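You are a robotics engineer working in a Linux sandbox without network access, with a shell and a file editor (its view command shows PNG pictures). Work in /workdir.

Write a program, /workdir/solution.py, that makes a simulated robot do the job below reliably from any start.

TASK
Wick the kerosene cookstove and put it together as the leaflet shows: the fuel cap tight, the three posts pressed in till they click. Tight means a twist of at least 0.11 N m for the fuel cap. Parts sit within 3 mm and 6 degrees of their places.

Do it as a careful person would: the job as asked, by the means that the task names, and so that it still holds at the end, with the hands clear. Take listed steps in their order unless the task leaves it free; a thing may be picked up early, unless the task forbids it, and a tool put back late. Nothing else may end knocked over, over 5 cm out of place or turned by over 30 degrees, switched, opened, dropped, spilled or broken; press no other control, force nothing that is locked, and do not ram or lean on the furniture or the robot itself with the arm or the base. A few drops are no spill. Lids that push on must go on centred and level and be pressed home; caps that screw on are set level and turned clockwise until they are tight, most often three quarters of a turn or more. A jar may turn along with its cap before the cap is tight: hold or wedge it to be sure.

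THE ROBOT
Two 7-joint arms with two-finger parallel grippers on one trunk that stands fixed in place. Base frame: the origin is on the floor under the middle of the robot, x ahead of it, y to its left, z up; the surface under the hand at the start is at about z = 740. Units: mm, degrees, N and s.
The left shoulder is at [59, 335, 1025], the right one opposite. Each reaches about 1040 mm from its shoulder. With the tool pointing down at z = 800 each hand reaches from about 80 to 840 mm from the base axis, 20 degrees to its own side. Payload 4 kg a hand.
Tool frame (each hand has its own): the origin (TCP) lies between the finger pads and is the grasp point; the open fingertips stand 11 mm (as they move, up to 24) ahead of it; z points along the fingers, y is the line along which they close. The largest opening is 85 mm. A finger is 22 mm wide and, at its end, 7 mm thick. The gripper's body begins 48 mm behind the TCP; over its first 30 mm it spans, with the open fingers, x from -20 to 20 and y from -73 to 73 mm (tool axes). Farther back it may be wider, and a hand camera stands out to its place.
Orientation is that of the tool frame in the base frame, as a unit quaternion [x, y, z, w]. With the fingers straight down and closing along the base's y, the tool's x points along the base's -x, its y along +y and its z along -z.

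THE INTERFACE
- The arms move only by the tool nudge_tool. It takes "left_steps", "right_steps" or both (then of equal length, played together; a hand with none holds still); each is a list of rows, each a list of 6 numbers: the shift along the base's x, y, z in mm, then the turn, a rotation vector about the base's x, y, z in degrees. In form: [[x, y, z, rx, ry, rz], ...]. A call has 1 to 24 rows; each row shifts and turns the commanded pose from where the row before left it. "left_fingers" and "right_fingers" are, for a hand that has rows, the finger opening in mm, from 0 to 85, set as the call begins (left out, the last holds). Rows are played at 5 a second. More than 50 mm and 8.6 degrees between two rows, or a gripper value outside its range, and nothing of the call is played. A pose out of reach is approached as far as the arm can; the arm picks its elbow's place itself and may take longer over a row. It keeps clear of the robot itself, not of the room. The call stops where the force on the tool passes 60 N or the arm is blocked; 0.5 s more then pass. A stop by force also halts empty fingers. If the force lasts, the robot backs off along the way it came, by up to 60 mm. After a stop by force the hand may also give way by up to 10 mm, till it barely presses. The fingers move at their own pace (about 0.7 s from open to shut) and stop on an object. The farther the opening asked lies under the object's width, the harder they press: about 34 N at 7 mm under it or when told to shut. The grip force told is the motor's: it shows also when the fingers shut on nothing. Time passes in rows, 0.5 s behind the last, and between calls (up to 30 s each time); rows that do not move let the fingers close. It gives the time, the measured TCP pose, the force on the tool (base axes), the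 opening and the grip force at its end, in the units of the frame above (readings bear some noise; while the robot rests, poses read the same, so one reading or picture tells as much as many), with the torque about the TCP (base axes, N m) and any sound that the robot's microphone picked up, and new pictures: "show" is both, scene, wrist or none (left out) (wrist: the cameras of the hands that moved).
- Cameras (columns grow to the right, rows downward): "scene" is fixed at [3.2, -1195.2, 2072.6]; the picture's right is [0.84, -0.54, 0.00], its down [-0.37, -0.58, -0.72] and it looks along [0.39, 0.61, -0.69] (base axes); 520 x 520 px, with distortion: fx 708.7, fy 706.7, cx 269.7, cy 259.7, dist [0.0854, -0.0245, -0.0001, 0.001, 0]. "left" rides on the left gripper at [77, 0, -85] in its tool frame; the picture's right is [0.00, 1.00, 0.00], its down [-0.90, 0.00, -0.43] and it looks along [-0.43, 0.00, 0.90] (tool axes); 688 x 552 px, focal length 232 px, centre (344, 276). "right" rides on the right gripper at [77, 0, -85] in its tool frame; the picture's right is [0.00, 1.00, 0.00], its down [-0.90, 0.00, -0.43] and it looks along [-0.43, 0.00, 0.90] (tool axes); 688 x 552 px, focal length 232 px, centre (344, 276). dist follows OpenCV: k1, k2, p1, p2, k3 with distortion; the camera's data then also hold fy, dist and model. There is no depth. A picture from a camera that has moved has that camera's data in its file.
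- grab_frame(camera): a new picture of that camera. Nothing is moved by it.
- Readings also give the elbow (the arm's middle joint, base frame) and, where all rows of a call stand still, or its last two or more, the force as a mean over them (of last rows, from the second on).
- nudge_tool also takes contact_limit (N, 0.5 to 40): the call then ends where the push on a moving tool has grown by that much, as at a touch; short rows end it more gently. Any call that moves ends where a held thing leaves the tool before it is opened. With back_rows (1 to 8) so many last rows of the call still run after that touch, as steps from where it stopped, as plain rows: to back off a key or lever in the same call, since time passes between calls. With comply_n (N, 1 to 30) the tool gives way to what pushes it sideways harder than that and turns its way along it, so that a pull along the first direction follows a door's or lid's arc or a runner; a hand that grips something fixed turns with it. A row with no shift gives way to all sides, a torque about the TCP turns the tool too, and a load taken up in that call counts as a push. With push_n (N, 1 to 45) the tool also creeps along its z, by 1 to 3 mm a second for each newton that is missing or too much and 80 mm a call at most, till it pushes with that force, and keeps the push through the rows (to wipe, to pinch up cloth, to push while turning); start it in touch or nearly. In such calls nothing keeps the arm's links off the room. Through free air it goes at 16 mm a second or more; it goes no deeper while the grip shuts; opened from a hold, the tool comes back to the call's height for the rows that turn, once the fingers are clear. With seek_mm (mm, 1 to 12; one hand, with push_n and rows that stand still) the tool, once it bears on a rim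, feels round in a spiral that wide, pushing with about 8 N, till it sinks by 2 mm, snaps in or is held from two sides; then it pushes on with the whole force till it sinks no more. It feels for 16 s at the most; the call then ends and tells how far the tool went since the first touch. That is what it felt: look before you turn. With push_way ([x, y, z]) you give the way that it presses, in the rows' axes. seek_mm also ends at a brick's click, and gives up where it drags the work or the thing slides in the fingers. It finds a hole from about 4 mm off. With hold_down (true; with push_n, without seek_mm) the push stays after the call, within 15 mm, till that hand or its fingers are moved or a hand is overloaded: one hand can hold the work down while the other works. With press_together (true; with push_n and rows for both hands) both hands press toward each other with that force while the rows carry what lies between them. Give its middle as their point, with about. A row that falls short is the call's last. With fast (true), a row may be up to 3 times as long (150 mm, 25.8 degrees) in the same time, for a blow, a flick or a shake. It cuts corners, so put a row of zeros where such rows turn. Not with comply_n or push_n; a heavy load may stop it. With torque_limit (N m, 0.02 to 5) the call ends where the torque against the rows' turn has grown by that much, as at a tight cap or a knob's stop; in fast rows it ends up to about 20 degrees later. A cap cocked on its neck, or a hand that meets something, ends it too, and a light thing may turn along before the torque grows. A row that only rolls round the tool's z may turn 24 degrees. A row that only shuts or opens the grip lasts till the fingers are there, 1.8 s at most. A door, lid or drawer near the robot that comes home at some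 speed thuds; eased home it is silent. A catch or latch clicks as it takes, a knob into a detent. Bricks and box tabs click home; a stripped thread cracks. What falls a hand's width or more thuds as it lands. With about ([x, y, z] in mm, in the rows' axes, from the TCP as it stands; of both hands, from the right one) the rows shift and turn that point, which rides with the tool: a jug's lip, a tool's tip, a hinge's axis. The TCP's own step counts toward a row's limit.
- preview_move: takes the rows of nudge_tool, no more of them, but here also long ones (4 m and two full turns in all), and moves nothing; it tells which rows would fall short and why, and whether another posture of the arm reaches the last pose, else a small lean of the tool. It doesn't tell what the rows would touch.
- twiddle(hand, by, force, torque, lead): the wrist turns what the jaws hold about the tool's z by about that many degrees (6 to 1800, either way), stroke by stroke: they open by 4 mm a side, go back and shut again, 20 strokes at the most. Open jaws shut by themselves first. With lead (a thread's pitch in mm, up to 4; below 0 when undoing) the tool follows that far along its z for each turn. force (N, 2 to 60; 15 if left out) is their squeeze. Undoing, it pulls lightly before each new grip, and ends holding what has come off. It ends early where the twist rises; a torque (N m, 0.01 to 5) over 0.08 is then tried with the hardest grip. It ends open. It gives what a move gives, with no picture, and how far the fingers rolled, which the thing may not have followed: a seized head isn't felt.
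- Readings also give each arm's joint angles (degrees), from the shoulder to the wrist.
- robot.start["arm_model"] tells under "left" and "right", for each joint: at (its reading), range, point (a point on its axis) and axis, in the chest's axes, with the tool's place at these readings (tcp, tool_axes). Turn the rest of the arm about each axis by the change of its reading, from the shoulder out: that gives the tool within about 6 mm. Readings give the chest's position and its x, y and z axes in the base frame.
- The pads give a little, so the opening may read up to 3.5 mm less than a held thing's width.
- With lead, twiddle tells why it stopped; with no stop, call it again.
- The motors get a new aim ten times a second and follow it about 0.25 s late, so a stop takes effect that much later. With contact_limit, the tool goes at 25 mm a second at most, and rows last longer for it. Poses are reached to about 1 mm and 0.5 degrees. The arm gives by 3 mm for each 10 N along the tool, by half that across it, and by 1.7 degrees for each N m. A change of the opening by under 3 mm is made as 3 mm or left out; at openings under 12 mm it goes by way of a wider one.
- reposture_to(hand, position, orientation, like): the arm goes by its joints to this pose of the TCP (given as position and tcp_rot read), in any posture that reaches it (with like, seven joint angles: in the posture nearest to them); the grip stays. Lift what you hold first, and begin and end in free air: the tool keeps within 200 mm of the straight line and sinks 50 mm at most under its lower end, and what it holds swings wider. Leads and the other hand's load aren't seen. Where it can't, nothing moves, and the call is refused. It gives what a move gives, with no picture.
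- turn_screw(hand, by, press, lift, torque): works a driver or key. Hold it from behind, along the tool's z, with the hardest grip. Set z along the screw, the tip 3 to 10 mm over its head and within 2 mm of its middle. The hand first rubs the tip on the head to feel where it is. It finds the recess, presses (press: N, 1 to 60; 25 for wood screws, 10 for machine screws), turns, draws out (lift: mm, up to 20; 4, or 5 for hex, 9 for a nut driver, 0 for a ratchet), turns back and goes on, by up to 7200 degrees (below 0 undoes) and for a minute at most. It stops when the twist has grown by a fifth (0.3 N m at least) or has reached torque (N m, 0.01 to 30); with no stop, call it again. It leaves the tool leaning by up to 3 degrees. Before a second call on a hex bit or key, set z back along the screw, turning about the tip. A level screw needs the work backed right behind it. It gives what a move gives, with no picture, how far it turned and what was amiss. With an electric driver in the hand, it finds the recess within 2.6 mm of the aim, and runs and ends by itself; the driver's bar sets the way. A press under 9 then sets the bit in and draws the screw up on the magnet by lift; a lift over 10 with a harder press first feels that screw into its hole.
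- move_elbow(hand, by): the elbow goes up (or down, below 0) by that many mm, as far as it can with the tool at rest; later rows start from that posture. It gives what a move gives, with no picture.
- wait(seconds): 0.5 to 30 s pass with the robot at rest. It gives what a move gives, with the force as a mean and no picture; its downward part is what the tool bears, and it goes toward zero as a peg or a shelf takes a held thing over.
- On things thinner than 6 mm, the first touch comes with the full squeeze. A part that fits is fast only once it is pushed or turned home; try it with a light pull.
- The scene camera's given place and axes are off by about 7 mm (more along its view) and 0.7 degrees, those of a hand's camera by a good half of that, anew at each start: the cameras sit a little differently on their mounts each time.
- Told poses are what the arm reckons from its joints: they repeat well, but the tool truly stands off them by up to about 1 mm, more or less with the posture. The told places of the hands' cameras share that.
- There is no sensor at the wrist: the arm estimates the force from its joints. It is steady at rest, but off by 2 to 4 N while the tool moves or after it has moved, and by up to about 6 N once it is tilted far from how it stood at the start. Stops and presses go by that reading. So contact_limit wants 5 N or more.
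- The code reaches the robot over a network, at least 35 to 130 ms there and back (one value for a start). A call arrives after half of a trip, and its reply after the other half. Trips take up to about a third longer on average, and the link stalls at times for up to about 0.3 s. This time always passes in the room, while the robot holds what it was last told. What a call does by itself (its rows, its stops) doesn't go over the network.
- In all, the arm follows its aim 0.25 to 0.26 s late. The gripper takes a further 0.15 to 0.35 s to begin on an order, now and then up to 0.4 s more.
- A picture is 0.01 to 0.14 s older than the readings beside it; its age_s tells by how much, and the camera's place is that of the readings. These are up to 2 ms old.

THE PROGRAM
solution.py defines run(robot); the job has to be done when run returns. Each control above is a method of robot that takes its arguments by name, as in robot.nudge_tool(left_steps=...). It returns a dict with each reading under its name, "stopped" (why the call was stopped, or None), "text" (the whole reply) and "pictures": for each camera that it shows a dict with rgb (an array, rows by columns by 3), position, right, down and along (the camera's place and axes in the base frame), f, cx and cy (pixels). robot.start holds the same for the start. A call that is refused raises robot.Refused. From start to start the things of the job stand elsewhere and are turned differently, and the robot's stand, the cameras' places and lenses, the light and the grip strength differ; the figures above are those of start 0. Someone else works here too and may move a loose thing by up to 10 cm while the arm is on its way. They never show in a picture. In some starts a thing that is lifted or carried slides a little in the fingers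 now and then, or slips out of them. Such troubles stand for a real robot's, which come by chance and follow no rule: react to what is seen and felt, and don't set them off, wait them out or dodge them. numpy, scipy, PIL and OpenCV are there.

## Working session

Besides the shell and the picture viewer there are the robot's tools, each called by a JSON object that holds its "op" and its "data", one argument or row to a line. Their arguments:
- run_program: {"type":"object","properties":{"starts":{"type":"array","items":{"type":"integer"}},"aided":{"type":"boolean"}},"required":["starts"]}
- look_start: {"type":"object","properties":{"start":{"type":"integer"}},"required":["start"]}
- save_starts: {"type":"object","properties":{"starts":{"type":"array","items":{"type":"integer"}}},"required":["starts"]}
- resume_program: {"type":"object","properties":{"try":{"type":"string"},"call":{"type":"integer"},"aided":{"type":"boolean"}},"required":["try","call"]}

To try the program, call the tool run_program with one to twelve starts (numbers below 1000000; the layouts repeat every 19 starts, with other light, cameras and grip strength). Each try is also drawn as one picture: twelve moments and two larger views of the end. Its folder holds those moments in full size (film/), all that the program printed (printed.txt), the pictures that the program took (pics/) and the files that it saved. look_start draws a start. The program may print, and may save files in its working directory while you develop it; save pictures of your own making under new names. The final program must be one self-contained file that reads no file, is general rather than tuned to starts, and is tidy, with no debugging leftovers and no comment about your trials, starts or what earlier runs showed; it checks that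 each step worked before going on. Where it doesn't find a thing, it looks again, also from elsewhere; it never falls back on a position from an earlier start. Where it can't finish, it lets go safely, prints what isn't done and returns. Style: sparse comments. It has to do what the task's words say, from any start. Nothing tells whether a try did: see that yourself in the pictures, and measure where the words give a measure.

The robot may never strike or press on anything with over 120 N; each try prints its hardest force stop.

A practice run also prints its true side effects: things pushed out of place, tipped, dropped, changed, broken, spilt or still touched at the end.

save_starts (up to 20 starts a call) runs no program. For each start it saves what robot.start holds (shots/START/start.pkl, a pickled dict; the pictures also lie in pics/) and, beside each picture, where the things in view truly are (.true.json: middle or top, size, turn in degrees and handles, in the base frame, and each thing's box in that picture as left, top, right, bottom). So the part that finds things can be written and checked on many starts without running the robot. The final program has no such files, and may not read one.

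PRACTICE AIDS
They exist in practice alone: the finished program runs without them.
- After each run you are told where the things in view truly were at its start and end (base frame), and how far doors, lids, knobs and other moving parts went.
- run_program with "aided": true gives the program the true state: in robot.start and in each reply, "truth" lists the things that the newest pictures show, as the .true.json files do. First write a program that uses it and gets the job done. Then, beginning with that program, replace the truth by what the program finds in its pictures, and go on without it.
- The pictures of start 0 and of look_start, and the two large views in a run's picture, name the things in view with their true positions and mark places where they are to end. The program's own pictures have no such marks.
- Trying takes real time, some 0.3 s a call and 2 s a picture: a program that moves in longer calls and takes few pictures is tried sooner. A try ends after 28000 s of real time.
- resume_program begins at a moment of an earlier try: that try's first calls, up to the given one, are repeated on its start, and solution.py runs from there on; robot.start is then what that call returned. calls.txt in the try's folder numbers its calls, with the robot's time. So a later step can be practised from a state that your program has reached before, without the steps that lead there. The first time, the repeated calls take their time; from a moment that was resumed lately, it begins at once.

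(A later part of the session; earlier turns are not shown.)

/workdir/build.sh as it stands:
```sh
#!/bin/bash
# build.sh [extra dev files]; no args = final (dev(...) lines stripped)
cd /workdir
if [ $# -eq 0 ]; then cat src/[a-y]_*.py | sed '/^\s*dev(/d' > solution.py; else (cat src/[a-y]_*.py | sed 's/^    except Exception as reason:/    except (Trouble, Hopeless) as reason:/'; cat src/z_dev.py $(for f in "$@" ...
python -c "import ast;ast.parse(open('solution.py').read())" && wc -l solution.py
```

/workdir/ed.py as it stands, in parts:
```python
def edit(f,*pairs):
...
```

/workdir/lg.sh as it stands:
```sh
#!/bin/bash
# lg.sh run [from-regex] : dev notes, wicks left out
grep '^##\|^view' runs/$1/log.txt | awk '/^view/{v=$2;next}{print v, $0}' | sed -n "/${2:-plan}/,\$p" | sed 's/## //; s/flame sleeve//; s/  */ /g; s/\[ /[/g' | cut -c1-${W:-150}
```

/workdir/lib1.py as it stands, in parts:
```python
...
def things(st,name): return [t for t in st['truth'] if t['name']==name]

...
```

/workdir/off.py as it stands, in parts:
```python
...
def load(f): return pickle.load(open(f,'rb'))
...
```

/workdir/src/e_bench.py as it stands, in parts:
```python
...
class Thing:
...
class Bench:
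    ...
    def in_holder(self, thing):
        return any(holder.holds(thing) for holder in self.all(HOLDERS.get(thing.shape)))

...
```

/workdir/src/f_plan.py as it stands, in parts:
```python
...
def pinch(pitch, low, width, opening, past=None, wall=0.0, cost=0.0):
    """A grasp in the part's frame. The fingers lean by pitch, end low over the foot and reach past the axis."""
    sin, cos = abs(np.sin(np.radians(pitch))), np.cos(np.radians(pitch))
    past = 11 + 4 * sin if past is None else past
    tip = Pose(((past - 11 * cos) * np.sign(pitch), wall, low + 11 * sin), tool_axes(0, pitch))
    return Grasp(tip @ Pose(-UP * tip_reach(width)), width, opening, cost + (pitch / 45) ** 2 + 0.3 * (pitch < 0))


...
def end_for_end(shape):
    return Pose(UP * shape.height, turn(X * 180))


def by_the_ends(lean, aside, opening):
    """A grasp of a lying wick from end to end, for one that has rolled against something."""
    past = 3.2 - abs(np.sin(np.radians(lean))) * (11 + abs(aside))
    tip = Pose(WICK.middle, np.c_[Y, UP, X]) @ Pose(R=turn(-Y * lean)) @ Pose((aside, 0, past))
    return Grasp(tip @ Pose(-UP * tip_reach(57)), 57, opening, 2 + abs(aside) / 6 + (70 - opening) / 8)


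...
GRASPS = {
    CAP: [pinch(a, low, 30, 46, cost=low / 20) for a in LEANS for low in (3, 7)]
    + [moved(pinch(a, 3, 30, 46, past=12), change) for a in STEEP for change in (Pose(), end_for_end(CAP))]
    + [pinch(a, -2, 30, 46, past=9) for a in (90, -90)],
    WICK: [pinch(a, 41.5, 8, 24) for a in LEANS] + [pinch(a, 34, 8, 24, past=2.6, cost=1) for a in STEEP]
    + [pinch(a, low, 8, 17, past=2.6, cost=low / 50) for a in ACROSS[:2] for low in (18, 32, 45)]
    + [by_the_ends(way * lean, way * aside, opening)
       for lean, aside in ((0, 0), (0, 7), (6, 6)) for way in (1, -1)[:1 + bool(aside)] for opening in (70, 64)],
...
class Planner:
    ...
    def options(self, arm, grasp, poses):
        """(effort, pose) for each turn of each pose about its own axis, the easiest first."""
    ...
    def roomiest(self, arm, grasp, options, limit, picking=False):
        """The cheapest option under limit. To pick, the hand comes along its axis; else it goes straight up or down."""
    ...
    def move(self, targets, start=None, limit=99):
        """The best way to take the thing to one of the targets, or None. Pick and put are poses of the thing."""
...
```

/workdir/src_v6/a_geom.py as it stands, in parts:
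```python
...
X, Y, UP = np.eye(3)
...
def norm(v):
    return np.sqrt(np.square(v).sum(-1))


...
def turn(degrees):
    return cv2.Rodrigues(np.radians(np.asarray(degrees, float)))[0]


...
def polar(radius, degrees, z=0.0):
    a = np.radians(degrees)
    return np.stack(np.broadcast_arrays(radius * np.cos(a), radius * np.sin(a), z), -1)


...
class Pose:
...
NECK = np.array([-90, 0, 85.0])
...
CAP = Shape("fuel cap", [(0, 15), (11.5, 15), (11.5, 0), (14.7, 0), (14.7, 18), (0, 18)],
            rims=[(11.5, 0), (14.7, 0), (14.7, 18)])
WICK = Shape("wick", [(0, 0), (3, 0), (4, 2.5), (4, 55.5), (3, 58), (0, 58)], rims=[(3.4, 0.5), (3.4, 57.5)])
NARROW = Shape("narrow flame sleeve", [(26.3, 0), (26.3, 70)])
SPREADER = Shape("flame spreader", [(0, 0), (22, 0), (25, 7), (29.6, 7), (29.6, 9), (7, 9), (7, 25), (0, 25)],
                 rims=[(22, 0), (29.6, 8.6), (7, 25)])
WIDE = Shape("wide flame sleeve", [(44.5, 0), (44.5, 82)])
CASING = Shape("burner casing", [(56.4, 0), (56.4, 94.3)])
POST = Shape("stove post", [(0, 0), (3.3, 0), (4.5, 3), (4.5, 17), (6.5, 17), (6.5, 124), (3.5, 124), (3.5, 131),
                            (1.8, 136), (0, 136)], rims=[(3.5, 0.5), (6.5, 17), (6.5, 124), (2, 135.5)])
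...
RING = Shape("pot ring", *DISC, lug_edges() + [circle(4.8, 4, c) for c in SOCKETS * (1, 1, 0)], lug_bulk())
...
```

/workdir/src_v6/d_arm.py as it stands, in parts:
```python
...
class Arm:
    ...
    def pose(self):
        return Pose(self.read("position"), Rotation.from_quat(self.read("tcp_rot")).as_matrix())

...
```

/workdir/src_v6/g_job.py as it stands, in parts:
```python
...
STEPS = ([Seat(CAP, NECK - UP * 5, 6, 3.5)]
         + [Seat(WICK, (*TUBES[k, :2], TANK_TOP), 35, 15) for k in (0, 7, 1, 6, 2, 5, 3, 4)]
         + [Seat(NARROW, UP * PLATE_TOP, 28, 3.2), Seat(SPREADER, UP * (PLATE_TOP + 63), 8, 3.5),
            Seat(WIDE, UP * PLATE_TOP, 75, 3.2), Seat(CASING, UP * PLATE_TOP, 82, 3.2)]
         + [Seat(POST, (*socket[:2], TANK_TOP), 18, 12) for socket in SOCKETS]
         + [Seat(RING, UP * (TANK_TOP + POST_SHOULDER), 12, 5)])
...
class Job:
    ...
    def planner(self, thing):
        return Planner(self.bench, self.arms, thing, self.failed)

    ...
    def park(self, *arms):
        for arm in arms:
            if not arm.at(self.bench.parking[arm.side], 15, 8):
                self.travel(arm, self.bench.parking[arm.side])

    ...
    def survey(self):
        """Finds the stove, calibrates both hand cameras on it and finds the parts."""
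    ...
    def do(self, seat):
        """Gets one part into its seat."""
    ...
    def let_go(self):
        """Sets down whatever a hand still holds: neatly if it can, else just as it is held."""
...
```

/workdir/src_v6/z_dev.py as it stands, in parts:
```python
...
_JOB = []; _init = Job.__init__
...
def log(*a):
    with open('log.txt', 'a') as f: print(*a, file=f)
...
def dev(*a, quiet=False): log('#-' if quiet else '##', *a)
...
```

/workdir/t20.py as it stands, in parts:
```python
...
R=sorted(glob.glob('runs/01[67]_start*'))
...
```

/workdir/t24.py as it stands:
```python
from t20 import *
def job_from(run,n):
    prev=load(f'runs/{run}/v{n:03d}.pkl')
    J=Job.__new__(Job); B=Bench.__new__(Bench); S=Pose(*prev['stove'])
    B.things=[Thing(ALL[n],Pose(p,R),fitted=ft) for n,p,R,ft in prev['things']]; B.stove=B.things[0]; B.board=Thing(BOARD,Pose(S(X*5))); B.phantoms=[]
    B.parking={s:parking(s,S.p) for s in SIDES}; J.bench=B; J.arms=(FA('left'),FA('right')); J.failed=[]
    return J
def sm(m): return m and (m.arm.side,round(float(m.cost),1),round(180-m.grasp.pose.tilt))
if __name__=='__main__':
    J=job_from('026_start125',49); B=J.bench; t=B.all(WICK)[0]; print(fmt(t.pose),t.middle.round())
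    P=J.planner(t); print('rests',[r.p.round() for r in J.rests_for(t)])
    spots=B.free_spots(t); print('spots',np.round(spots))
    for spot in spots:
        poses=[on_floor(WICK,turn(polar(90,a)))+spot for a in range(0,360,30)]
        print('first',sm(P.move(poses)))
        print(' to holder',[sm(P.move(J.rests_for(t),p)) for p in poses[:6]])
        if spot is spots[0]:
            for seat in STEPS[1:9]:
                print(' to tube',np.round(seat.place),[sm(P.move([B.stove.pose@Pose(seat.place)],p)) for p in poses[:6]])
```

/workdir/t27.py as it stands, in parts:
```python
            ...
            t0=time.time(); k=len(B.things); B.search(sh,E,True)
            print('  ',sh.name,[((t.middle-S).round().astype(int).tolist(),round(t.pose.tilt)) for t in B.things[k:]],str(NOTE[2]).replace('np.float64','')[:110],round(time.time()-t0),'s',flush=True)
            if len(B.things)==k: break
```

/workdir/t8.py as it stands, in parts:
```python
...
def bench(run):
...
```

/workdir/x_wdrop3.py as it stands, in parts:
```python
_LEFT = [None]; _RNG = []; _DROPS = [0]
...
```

{"op": "run_program", "data": {
  "starts": [0,9,10,14],
  "aided": true
}}

```text
start 0: the program ran to its end; ended at 1812 s after 842 calls; force stops 0; side effects: none; picture: runs/030_start0/film.png
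truly, at the start (base frame, mm): cotton wick middle [595.0, 105.0, 781.0], turned -90.0 degrees; cotton wick middle [595.0, 153.0, 781.0], turned -90.0 degrees; cotton wick middle [595.0, 201.0, 781.0], turned -90.0 degrees; cotton wick middle [595.0, 249.0, 781.0], turned -90.0 degrees; cotton wick middle [547.0, 105.0, 781.0], turned -90.0 degrees; cotton wick middle [547.0, 153.0, 781.0], turned -90.0 degrees; cotton wick middle [547.0, 201.0, 781.0], turned -90.0 degrees; cotton wick middle [547.0, 249.0, 781.0], turned -90.0 degrees; narrow flame sleeve middle [497.0, -213.0, 782.0], turned -106.0 degrees; flame spreader middle [659.0, -239.0, 764.0], turned -8.0 degrees; wide flame sleeve middle [760.0, -450.0, 793.0], turned 65.0 degrees; burner casing middle [778.0, -255.0, 799.0], turned -90.0 degrees; pot ring middle [715.0, 209.0, 764.0], turned -89.0 degrees; fuel cap middle [591.0, -420.0, 761.0], turned -116.0 degrees; stove post middle [565.0, -220.0, 820.0], turned -90.0 degrees; stove post middle [565.0, -280.0, 820.0], turned -90.0 degrees
truly, at the end (base frame, mm): cotton wick middle [700.0, -85.0, 841.0], turned -89.0 degrees; cotton wick middle [675.0, -95.0, 841.0], turned -14.0 degrees; cotton wick middle [650.0, -86.0, 841.0], turned -166.0 degrees; cotton wick middle [570.0, 150.0, 756.0], turned -157.0 degrees; cotton wick middle [711.0, -60.0, 841.0], turned -165.0 degrees; cotton wick middle [700.0, -34.0, 841.0], turned 164.0 degrees; cotton wick middle [675.0, -23.0, 841.0], turned -44.0 degrees; cotton wick middle [649.0, -34.0, 841.0], turned -29.0 degrees; narrow flame sleeve middle [497.0, -213.0, 782.0], turned -106.0 degrees; flame spreader middle [659.0, -239.0, 764.0], turned -8.0 degrees; wide flame sleeve middle [760.0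, -450.0, 793.0], turned 65.0 degrees; burner casing middle [500.0, -519.0, 787.0], turned 151.0 degrees; pot ring middle [715.0, 209.0, 764.0], turned -89.0 degrees; fuel cap middle [591.0, -420.0, 761.0], turned -116.0 degrees; stove post middle [565.0, -220.0, 820.0], turned -90.0 degrees; stove post middle [565.0, -280.0, 820.0], turned -90.0 degrees
drop
the wick slipped out of the hand; trying again
drop
the wick slipped out of the hand; trying again
drop
the wick slipped out of the hand; trying again
the wick is out of reach; trying again
the wick is out of reach; trying again
the wick is out of reach; trying again
the wick is not where it was; trying again
the fingers missed the wick; trying again
the wick is not where it was; trying again
the wick is out of reach; trying again
the wick is out of reach; trying again
the wick is out of reach; trying again
HOPELESS 7 the wick is not in its place
the wick is not where it was; trying again
the wick is out of reach; trying again
the wick is not where it was; trying again
the fingers missed the wick; trying again
the fingers missed the wick; trying again
the wick is not where it was; trying again
the fingers missed the wick; trying again
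the wick is out of reach; trying again
the wick is not where it was; trying again
the wick is out of reach; trying again
the wick is out of reach; trying again
HOPELESS 7 the wick is not to be found

start 9: the program ran to its end; ended at 1297 s after 596 calls; force stops 0; side effects: none; picture: runs/030_start9/film.png
truly, at the start (base frame, mm): cotton wick middle [545.0, 155.0, 781.0], turned -90.0 degrees; cotton wick middle [545.0, 203.0, 781.0], turned -90.0 degrees; cotton wick middle [545.0, 251.0, 781.0], turned -90.0 degrees; cotton wick middle [545.0, 299.0, 781.0], turned -90.0 degrees; cotton wick middle [497.0, 155.0, 781.0], turned -90.0 degrees; cotton wick middle [497.0, 203.0, 781.0], turned -90.0 degrees; cotton wick middle [497.0, 251.0, 781.0], turned -90.0 degrees; cotton wick middle [497.0, 299.0, 781.0], turned -90.0 degrees; narrow flame sleeve middle [615.0, -190.0, 787.0], turned -90.0 degrees; flame spreader middle [610.0, -280.0, 764.0], turned -90.0 degrees; wide flame sleeve middle [779.0, -381.0, 791.0], turned 106.0 degrees; burner casing middle [728.0, -205.0, 799.0], turned -90.0 degrees; pot ring middle [685.0, 250.0, 764.0], turned -90.0 degrees; fuel cap middle [531.0, -357.0, 761.0], turned -55.0 degrees; stove post middle [515.0, -170.0, 820.0], turned -90.0 degrees; stove post middle [515.0, -230.0, 820.0], turned -90.0 degrees
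truly, at the end (base frame, mm): cotton wick middle [651.0, -35.0, 841.0], turned -75.0 degrees; cotton wick middle [625.0, -46.0, 841.0], turned 0.0 degrees; cotton wick middle [600.0, -36.0, 841.0], turned -30.0 degrees; cotton wick middle [562.0, 41.0, 816.0], turned 160.0 degrees; cotton wick middle [661.0, -10.0, 841.0], turned -152.0 degrees; cotton wick middle [651.0, 15.0, 841.0], turned 164.0 degrees; cotton wick middle [625.0, 26.0, 841.0], turned -75.0 degrees; cotton wick middle [600.0, 15.0, 841.0], turned -120.0 degrees; narrow flame sleeve middle [608.0, -471.0, 775.0], turned -91.0 degrees; flame spreader middle [610.0, -280.0, 764.0], turned -90.0 degrees; wide flame sleeve middle [779.0, -382.0, 791.0], turned 106.0 degrees; burner casing middle [450.0, -470.0, 787.0], turned 151.0 degrees; pot ring middle [685.0, 250.0, 764.0], turned -90.0 degrees; fuel cap middle [531.0, -357.0, 761.0], turned -55.0 degrees; stove post middle [515.0, -170.0, 820.0], turned -90.0 degrees; stove post middle [515.0, -230.0, 820.0], turned -90.0 degrees
drop
the wick slipped out of the hand; trying again
the wick is out of reach; trying again
the wick is out of reach; trying again
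the wick is out of reach; trying again
the wick is not where it was; trying again
the wick is not where it was; trying again
the wick is out of reach; trying again
the wick is not where it was; trying again
the wick is out of reach; trying again
the wick is not where it was; trying again
the wick is not where it was; trying again
the wick is not where it was; trying again
HOPELESS 7 the wick is not in its place

start 10: the program ran to its end; ended at 679 s after 360 calls; force stops 0; side effects: none; picture: runs/030_start10/film.png
truly, at the start (base frame, mm): cotton wick middle [645.0, 55.0, 781.0], turned -90.0 degrees; cotton wick middle [645.0, 103.0, 781.0], turned -90.0 degrees; cotton wick middle [645.0, 151.0, 781.0], turned -90.0 degrees; cotton wick middle [645.0, 199.0, 781.0], turned -90.0 degrees; cotton wick middle [597.0, 55.0, 781.0], turned -90.0 degrees; cotton wick middle [597.0, 103.0, 781.0], turned -90.0 degrees; cotton wick middle [597.0, 151.0, 781.0], turned -90.0 degrees; cotton wick middle [597.0, 199.0, 781.0], turned -90.0 degrees; narrow flame sleeve middle [684.0, -298.0, 787.0], turned -170.0 degrees; flame spreader middle [556.0, -160.0, 760.0], turned 92.0 degrees; wide flame sleeve middle [791.0, -490.0, 793.0], turned 6.0 degrees; burner casing middle [828.0, -305.0, 799.0], turned -90.0 degrees; pot ring middle [785.0, 150.0, 764.0], turned -90.0 degrees; fuel cap middle [651.0, -499.0, 761.0], turned 107.0 degrees; stove post middle [615.0, -270.0, 820.0], turned -90.0 degrees; stove post middle [615.0, -330.0, 820.0], turned -90.0 degrees
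truly, at the end (base frame, mm): cotton wick middle [750.0, -135.0, 841.0], turned -106.0 degrees; cotton wick middle [725.0, -146.0, 841.0], turned -106.0 degrees; cotton wick middle [700.0, -136.0, 841.0], turned -45.0 degrees; cotton wick middle [689.0, -110.0, 841.0], turned 64.0 degrees; cotton wick middle [761.0, -110.0, 841.0], turned 165.0 degrees; cotton wick middle [750.0, -84.0, 841.0], turned -149.0 degrees; cotton wick middle [725.0, -74.0, 841.0], turned -59.0 degrees; narrow flame sleeve middle [684.0, -298.0, 787.0], turned -170.0 degrees; flame spreader middle [555.0, -160.0, 760.0], turned 92.0 degrees; wide flame sleeve middle [791.0, -490.0, 793.0], turned 6.0 degrees; burner casing middle [828.0, -305.0, 799.0], turned -90.0 degrees; pot ring middle [785.0, 150.0, 764.0], turned -90.0 degrees; fuel cap middle [651.0, -499.0, 761.0], turned 107.0 degrees; stove post middle [615.0, -270.0, 820.0], turned -90.0 degrees; stove post middle [615.0, -330.0, 820.0], turned -90.0 degrees; stove post middle [615.0, -390.0, 820.0], turned -90.0 degrees
drop
the wick slipped out of the hand; trying again
drop
the wick slipped out of the hand; trying again
drop
the wick slipped out of the hand; trying again
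drop
the wick slipped out of the hand; trying again

start 14: the program ran to its end; ended at 1052 s after 513 calls; force stops 0; side effects: none; picture: runs/030_start14/film.png
truly, at the start (base frame, mm): cotton wick middle [595.0, 55.0, 781.0], turned -90.0 degrees; cotton wick middle [595.0, 103.0, 781.0], turned -90.0 degrees; cotton wick middle [595.0, 151.0, 781.0], turned -90.0 degrees; cotton wick middle [595.0, 199.0, 781.0], turned -90.0 degrees; cotton wick middle [547.0, 55.0, 781.0], turned -90.0 degrees; cotton wick middle [547.0, 103.0, 781.0], turned -90.0 degrees; cotton wick middle [547.0, 151.0, 781.0], turned -90.0 degrees; cotton wick middle [547.0, 199.0, 781.0], turned -90.0 degrees; narrow flame sleeve middle [691.0, -507.0, 787.0], turned -176.0 degrees; flame spreader middle [580.0, -484.0, 764.0], turned -109.0 degrees; wide flame sleeve middle [805.0, -521.0, 789.0], turned 21.0 degrees; burner casing middle [778.0, -305.0, 799.0], turned -90.0 degrees; pot ring middle [769.0, 234.0, 764.0], turned 9.0 degrees; fuel cap middle [733.0, -411.0, 761.0], turned 100.0 degrees; stove post middle [565.0, -270.0, 820.0], turned -90.0 degrees; stove post middle [565.0, -330.0, 820.0], turned -90.0 degrees
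truly, at the end (base frame, mm): cotton wick middle [701.0, -135.0, 841.0], turned -105.0 degrees; cotton wick middle [676.0, -146.0, 841.0], turned -150.0 degrees; cotton wick middle [649.0, -135.0, 841.0], turned -31.0 degrees; cotton wick middle [589.0, 7.0, 756.0], turned -26.0 degrees; cotton wick middle [711.0, -109.0, 841.0], turned -165.0 degrees; cotton wick middle [700.0, -84.0, 841.0], turned -179.0 degrees; cotton wick middle [675.0, -74.0, 841.0], turned -7.0 degrees; cotton wick middle [650.0, -84.0, 841.0], turned -166.0 degrees; narrow flame sleeve middle [691.0, -507.0, 787.0], turned -176.0 degrees; flame spreader middle [580.0, -484.0, 764.0], turned -109.0 degrees; wide flame sleeve middle [805.0, -521.0, 789.0], turned 21.0 degrees; burner casing middle [778.0, -305.0, 799.0], turned -90.0 degrees; pot ring middle [769.0, 234.0, 764.0], turned 9.0 degrees; fuel cap middle [733.0, -411.0, 761.0], turned 100.0 degrees; stove post middle [565.0, -270.0, 820.0], turned -90.0 degrees; stove post middle [565.0, -330.0, 820.0], turned -90.0 degrees
drop
the wick slipped out of the hand; trying again
the wick is not where it was; trying again
drop
the wick slipped out of the hand; trying again
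the wick is not where it was; trying again
drop
the wick slipped out of the hand; trying again
drop
the wick slipped out of the hand; trying again
the wick is out of reach; trying again
the wick is out of reach; trying again
the wick is not where it was; trying again
the wick is not where it was; trying again
the wick is out of reach; trying again
the wick is out of reach; trying again
HOPELESS 7 the wick is not to be found
```

```bash
cd /workdir && python dr.py '030_*' | cut -c1-200; for s in 0 9 14; do echo == $s; W=170 ./lg.sh 030_start$s DROP | sed 's/np.float64//g' | grep -v 'load\|stove\|lower' | tac | awk '{print} /DROP/{exit}' | tac | head -9; done
```

```text
030_start0
   41 wick [-67 215 160 ] -> [-62, 180, 29]/0 | s0.72 P:wic
   46 wick [-54 89 160 ] -> [-122, 99, 4]/90 | s0.72 P:wic- det P:wic
   53 wick [-97 203 159 ] -> [-105, 210, 4]/90 | s0.63 per P:wic- s0.67 per P:wic-
030_start10
   41 wick [-101 150 160 ] -> [-96, 148, 29]/0 | s0.74 P:wic
   46 wick [-79 100 160 ] -> [-121, 130, 4]/90 | s0.67 per P:wic- det P:wic- det
   55 wick [-67 223 160 ] -> [-58, 173, 29]/0 | s0.71 P:wic
   60 wick [-66 102 160 ] -> [-87, 125, 4]/90 | s0.68 per P:wic- det P:wic- det
030_start14
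   41 wick [-73 66 160 ] -> | s0.4 per P:wic- det s0.31 per
   51 wick [-72 103 160 ] -> | s per s0.39 per P:wic s0.38
   65 wick [-59 158 160 ] -> [-54, 135, 29]/0 | s0.65 per P:wic
   70 wick [-62 181 160 ] -> [-85, 116, 4]/90 | s0.67 per P:wic- s0.71 P:wic- s0.7
030_start9
   41 wick [-58 120 160 ] -> [-62, 51, 64]/90 | s per P:wic- s per P:wic-
== 0
53 DROP wick [-97. 203. 159.]
57 search wick [0.63 0.63 0.63 0.35]
57 perch wick [((0.63), 172, [-105, 209, 3], 90), ((0.6), 172, [-105, 209, 10], 77), ((0.55), 172, [-105, 209, 9], 77), ((0.49), 1
57 plan wick None [559. 176. 755.7] ax[0.384 -0.923 -0. ] yaw22.6
61 search wick [0.67 0.67 0.67 0.42 0.41]
61 perch wick [((0.66), 172, [-105, 209, 4], 89), ((0.63), 172, [-105, 209, 10], 78), ((0.6), 172, [-105, 209, 9], 76), ((0.51), 1
61 plan wick None [559.1 176. 755.7] ax[0.383 -0.924 -0. ] yaw22.6
65 search wick [0.63 0.63 0.63 0.35]
65 perch wick [((0.64), 170, [-105, 209, 3], 90), ((0.59), 172, [-105, 209, 9], 79), ((0.57), 166, [-105, 209, 9], 77), ((0.51), 1
== 9
41 DROP wick [-58. 120. 160.]
45 search wick []
45 perch wick [((0.76), 170, [-64, 51, 65], 91), ((0.76), 170, [-64, 51, 65], 89), ((0.74), 171, [-64, 51, 66], 85), ((0.67), 171,
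45 plan wick None [570.9 68.2 815.9] ax[-0.338 -0.941 0.024] yaw-19.4
49 search wick []
49 perch wick [((0.78), 170, [-64, 51, 65], 88), ((0.77), 170, [-64, 51, 65], 92), ((0.76), 171, [-64, 51, 66], 85), ((0.67), 172,
49 plan wick None [571.1 68.1 816.1] ax[-0.337 -0.941 0.028] yaw-19.3
53 search wick []
53 perch wick [((0.76), 170, [-64, 51, 65], 92), ((0.76), 170, [-64, 51, 65], 88), ((0.75), 171, [-64, 51, 66], 85), ((0.68), 171,
== 14
70 DROP wick [-62. 181. 160.]
74 search wick [0.67 0.67 0.31]
74 perch wick [((0.44), 116, [46, -78, 75], 90), ((0.31), 120, [-53, -23, 90], 78), ((0.3), 167, [-51, -13, 102], 86), ((0.3), 157
74 plan wick None [574.1 -17.5 756. ] ax[0.458 0.889 0. ] yaw-27.2
78 search wick [0.71 0.7 0.34]
78 plan wick None [574.9 -18. 755.8] ax[0.436 0.9 -0. ] yaw-25.9
82 search wick [0.7 0.69]
82 perch wick [((0.46), 116, [46, -78, 74], 93), ((0.46), 115, [46, -78, 74], 88), ((0.39), 38, [-49, -25, 81], 73), ((0.34), 132,
86 search wick [0.66 0.66 0.66 0.36 0.26]
```

```bash
cd /workdir && for r in runs/0*; do if [ -f $r/printed.txt ] && grep -q slipped $r/printed.txt && ! grep -q DROP $r/log.txt 2>/dev/null; then echo $r: $(cat $r/printed.txt | cut -c1-70 | head -4 | tr '\n' '|') ; fi; done; ls runs | cut -c1-3 | sort | uniq -c | awk '{printf "%s:%s ",$2,$1}'; echo; for r in $(ls runs | cut -c1-3 | sort -u); do grep -lq DROP runs/${r}_*/log.txt 2>/dev/null && printf "$r "; done; echo; cat x_drop.py; ls runs/029_start200 | head
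```

```text
runs/011_start9: the wick slipped out of the hand; trying again|the wick is out of reach; trying again|the wick is out of reach; trying again|the wick is out of reach; trying again|
runs/014_start5: the burner casing slipped out of the hand; trying again|
runs/017_start52: the flame spreader slipped out of the hand; trying again|the stove post slipped out of the hand; trying again|the stove post slipped out of the hand; trying again|
runs/026_start122: the wide flame sleeve slipped out of the hand; trying again|
runs/026_start125: the wick slipped out of the hand; trying again|the wick is out of reach; trying again|the wick is out of reach; trying again|the wick is out of reach; trying again|
runs/026_start81: the burner casing slipped out of the hand; trying again|Stopped: the burner casing is not to be found. Not done: burner casing|
runs/026_start82: the narrow flame sleeve slipped out of the hand; trying again|the flame spreader slipped out of the hand; trying again|
runs/029_start200: the burner casing slipped out of the hand; trying again|
002:1 003:1 004:1 005:1 006:1 007:1 008:2 009:12 010:1 011:1 012:1 013:1 014:4 015:6 016:6 017:4 018:1 019:3 020:6 021:12 023:7 024:3 025:4 026:9 027:4 028:5 029:6 030:4 
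019 020 027 028 030 


_DROPS = {NARROW: 1, SPREADER: 2, WIDE: 1, CASING: 1, POST: 2, RING: 1}; _LEFT = [None]; _RNG = []
_pick, _play = Job.pick, Arm.play
def _droppick(self, thing, move):
    _pick(self, thing, move); sh = thing.shape; _LEFT[0] = None
    if not _RNG: _RNG.append(np.random.default_rng(int(abs(move.arm.pose.p.sum()) * 10)))
    if _DROPS.get(sh) and thing.pose.tilt < 40:
        _DROPS[sh] -= 1
        if sh is SPREADER and _DROPS[sh] == 1:
            arm = move.arm; arm.follow(arm.aim + UP * 150); arm.follow(arm.aim.turned(arm.aim.R[:, 0] * 25, arm.aim.p)); _LEFT[0] = 0
        else:
            _LEFT[0] = int(_RNG[0].integers(2, 16))
def _dropplay(self, rows, fingers=None, **options):
    if self.load and _LEFT[0] is not None:
        if len(rows) > _LEFT[0] or options:
            k = 0 if options else _LEFT[0]; _LEFT[0] = None
            if k: _play(self, rows[:k], fingers)
            dev('DROP', self.load.shape.name, (self.pose(self.load.pose.p) - _JOB[0].bench.stove.pose.p).round())
            _play(self, [np.zeros(6)] * 2, self.load.grasp.width + 10)
            return _play(self, [np.zeros(6)], 0)
        _LEFT[0] -= len(rows)
    return _play(self, rows, fingers, **options)
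Job.pick, Arm.play = _droppick, _dropplay
def run(robot):
    job = Job(robot); job.survey()
    job.bench.things = [t for t in job.bench.things]
    for k, seat in enumerate(STEPS):
        if 2 <= k <= 8: continue
        try: job.do(seat)
        except Hopeless as e: print('HOPELESS', e)
    job.let_go(); job.park(*job.arms)
calls.txt
film
film.png
pics
printed.txt
solution.py
```

```bash
cd /workdir && cat > t31.py <<'E'
from t24 import *
import sys
rng=np.random.default_rng(int(sys.argv[2]))
J=job_from(sys.argv[1],22); B=J.bench; S=B.stove.pose
B.things=[t for t in B.things if t.shape not in (WICK,CAP)]
for k in range(7): B.things.append(Thing(WICK,S@Pose(STEPS[1+k].place),fitted=True))
B.things.append(Thing(CAP,S@Pose(NECK-UP*12),fitted=True))
tree=cKDTree(np.concatenate([t.points for t in B.things]))
def samp(top):
    while True:
        c=polar(rng.uniform(60,102),rng.uniform(40,190),64) if top else np.array([rng.uniform(-150,-10),rng.uniform(40,215),4])
        if not top and norm(c[:2])<116: continue
        yaw=rng.uniform(0,180); R=turn(polar(90,yaw+90)); p=Pose(S.p+c-R@WICK.middle,R)
        ax=p(np.outer(np.arange(0,59,4),UP))
        if tree.query(ax+UP*2.5)[0].min()>4.3 and (top or norm((ax-S.p)[:,:2]).min()>115): return p,c,yaw
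NEW={('p',a,low,o):pinch(a,low,8,o,past=2.6) for a in (32,45,58,72,90,-45,-58,-72) for low in (0,10,22,34,44) for o in (14,)}
OLD={('o',i):g for i,g in enumerate(GRASPS[WICK][4:])}
out=[]
for i in range(70):
    p,c,yaw=samp(i%2); t=Thing(WICK,p); P=J.planner(t); ok=set()
    def feas(g): return any(P.roomiest(arm,g,[o for o in P.options(arm,g,[p,p@end_for_end(WICK)]) if g.width>20 or abs((o[1]@g.pose).R[2,1])<.3],4.5,True)[1] for arm in J.arms)
    old=any(feas(g) for g in OLD.values())
    new={k for k,g in NEW.items() if feas(g)} if not old else set()
    out.append((i%2,c.round(),round(yaw),old,new))
pickle.dump(out,open(f'v/mc{sys.argv[2]}.pkl','wb'))
E
(timeout 560 python t31.py 028_start0 1 & timeout 560 python t31.py 028_start4 2; wait); python - <<'E'
import pickle,collections
out=sum((pickle.load(open(f'/workdir/v/mc{k}.pkl','rb')) for k in (1,2)),[])
for top in (0,1):
    o=[x for x in out if x[0]==top]; print('top' if top else 'board',len(o),'old',sum(x[3] for x in o),'new',sum(bool(x[4]) for x in o))
rest=[x for x in out if not x[3] and x[4]]
while rest:
    k,n=collections.Counter(k for x in rest for k in x[4]).most_common(1)[0]; print(k,n); rest=[x for x in rest if k not in x[4]]
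print([(x[1].astype(int).tolist(),x[2]) for x in out if not x[3] and not x[4]])
E
```

```text
board 70 old 58 new 2
top 70 old 53 new 7
('p', -72, 0, 14) 4
('p', 58, 44, 14) 2
('p', 90, 0, 14) 1
('p', 90, 10, 14) 1
('p', 45, 44, 14) 1
[([-114, 53, 4], 46), ([-45, 117, 4], 38), ([37, 75, 64], 171), ([-103, 63, 4], 70), ([-63, 1, 64], 112), ([-78, 93, 4], 31), ([-108, 182, 4], 84), ([9, 71, 64], 170), ([-74, 110, 4], 63), ([-105, 202, 4], 85), ([45, 46, 64], 126), ([-96, 210, 4], 107), ([6, 60, 64], 2), ([-61, 8, 64], 101), ([-60, 39, 64], 43), ([-107, 184, 4], 82), ([-59, 59, 64], 88), ([-107, 169, 4], 112), ([41, 45, 64], 118), ([-66, 18, 64], 67)]
```

```bash
cd /workdir && python - <<'E'
from ed import edit
edit('f_plan.py',
('''    + [by_the_ends(way''','''    + [pinch(a, low, 8, 14, past=2.6, cost=2) for a, low in ((58, 44), (72, 48), (90, 48), (-72, 0))]
    + [by_the_ends(way'''))
E
cat > x_drop.py <<'E'


_DROPS = {CAP: 1, NARROW: 1, SPREADER: 1, WIDE: 1, CASING: 1, POST: 2, RING: 1}; _LEFT = [None]; _RNG = []
_pick, _play = Job.pick, Arm.play
def _droppick(self, thing, move):
    _pick(self, thing, move); sh = thing.shape; _LEFT[0] = None
    if not _RNG: _RNG.append(np.random.default_rng(int(abs(move.arm.pose.p.sum()) * 10)))
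    if _DROPS.get(sh) and thing.pose.tilt < 40 and sh is _NOW[0] and (sh is not POST or self.bench.in_holder(thing)):
        _DROPS[sh] -= 1; _LEFT[0] = int(_RNG[0].integers(2, 16))
def _dropplay(self, rows, fingers=None, **options):
    if self.load and _LEFT[0] is not None:
        if len(rows) > _LEFT[0] or options:
            k = 0 if options else _LEFT[0]; _LEFT[0] = None
            if k: _play(self, rows[:k], fingers)
            dev('DROP', self.load.shape.name, (self.pose(self.load.pose.p) - _JOB[0].bench.stove.pose.p).round())
            _play(self, [np.zeros(6)] * 2, self.load.grasp.width + 10)
            return _play(self, [np.zeros(6)], 0)
        _LEFT[0] -= len(rows)
    return _play(self, rows, fingers, **options)
Job.pick, Arm.play = _droppick, _dropplay
_NOW = [None]; _print = print
def print(*a): log('## say', *a) if 'trying again' in str(a[0]) else _print(*a)
def run(robot):
    job = Job(robot); job.survey()
    for k, seat in enumerate(STEPS):
        if 1 <= k <= 8: continue
        _NOW[0] = seat.shape
        try: job.do(seat)
        except Hopeless as e:
            print('HOPELESS', e)
            if seat.shape in (NARROW, POST): break
    job.let_go(); job.park(*job.arms)
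E
./build.sh x_drop.py
```

```text
1813 solution.py
```

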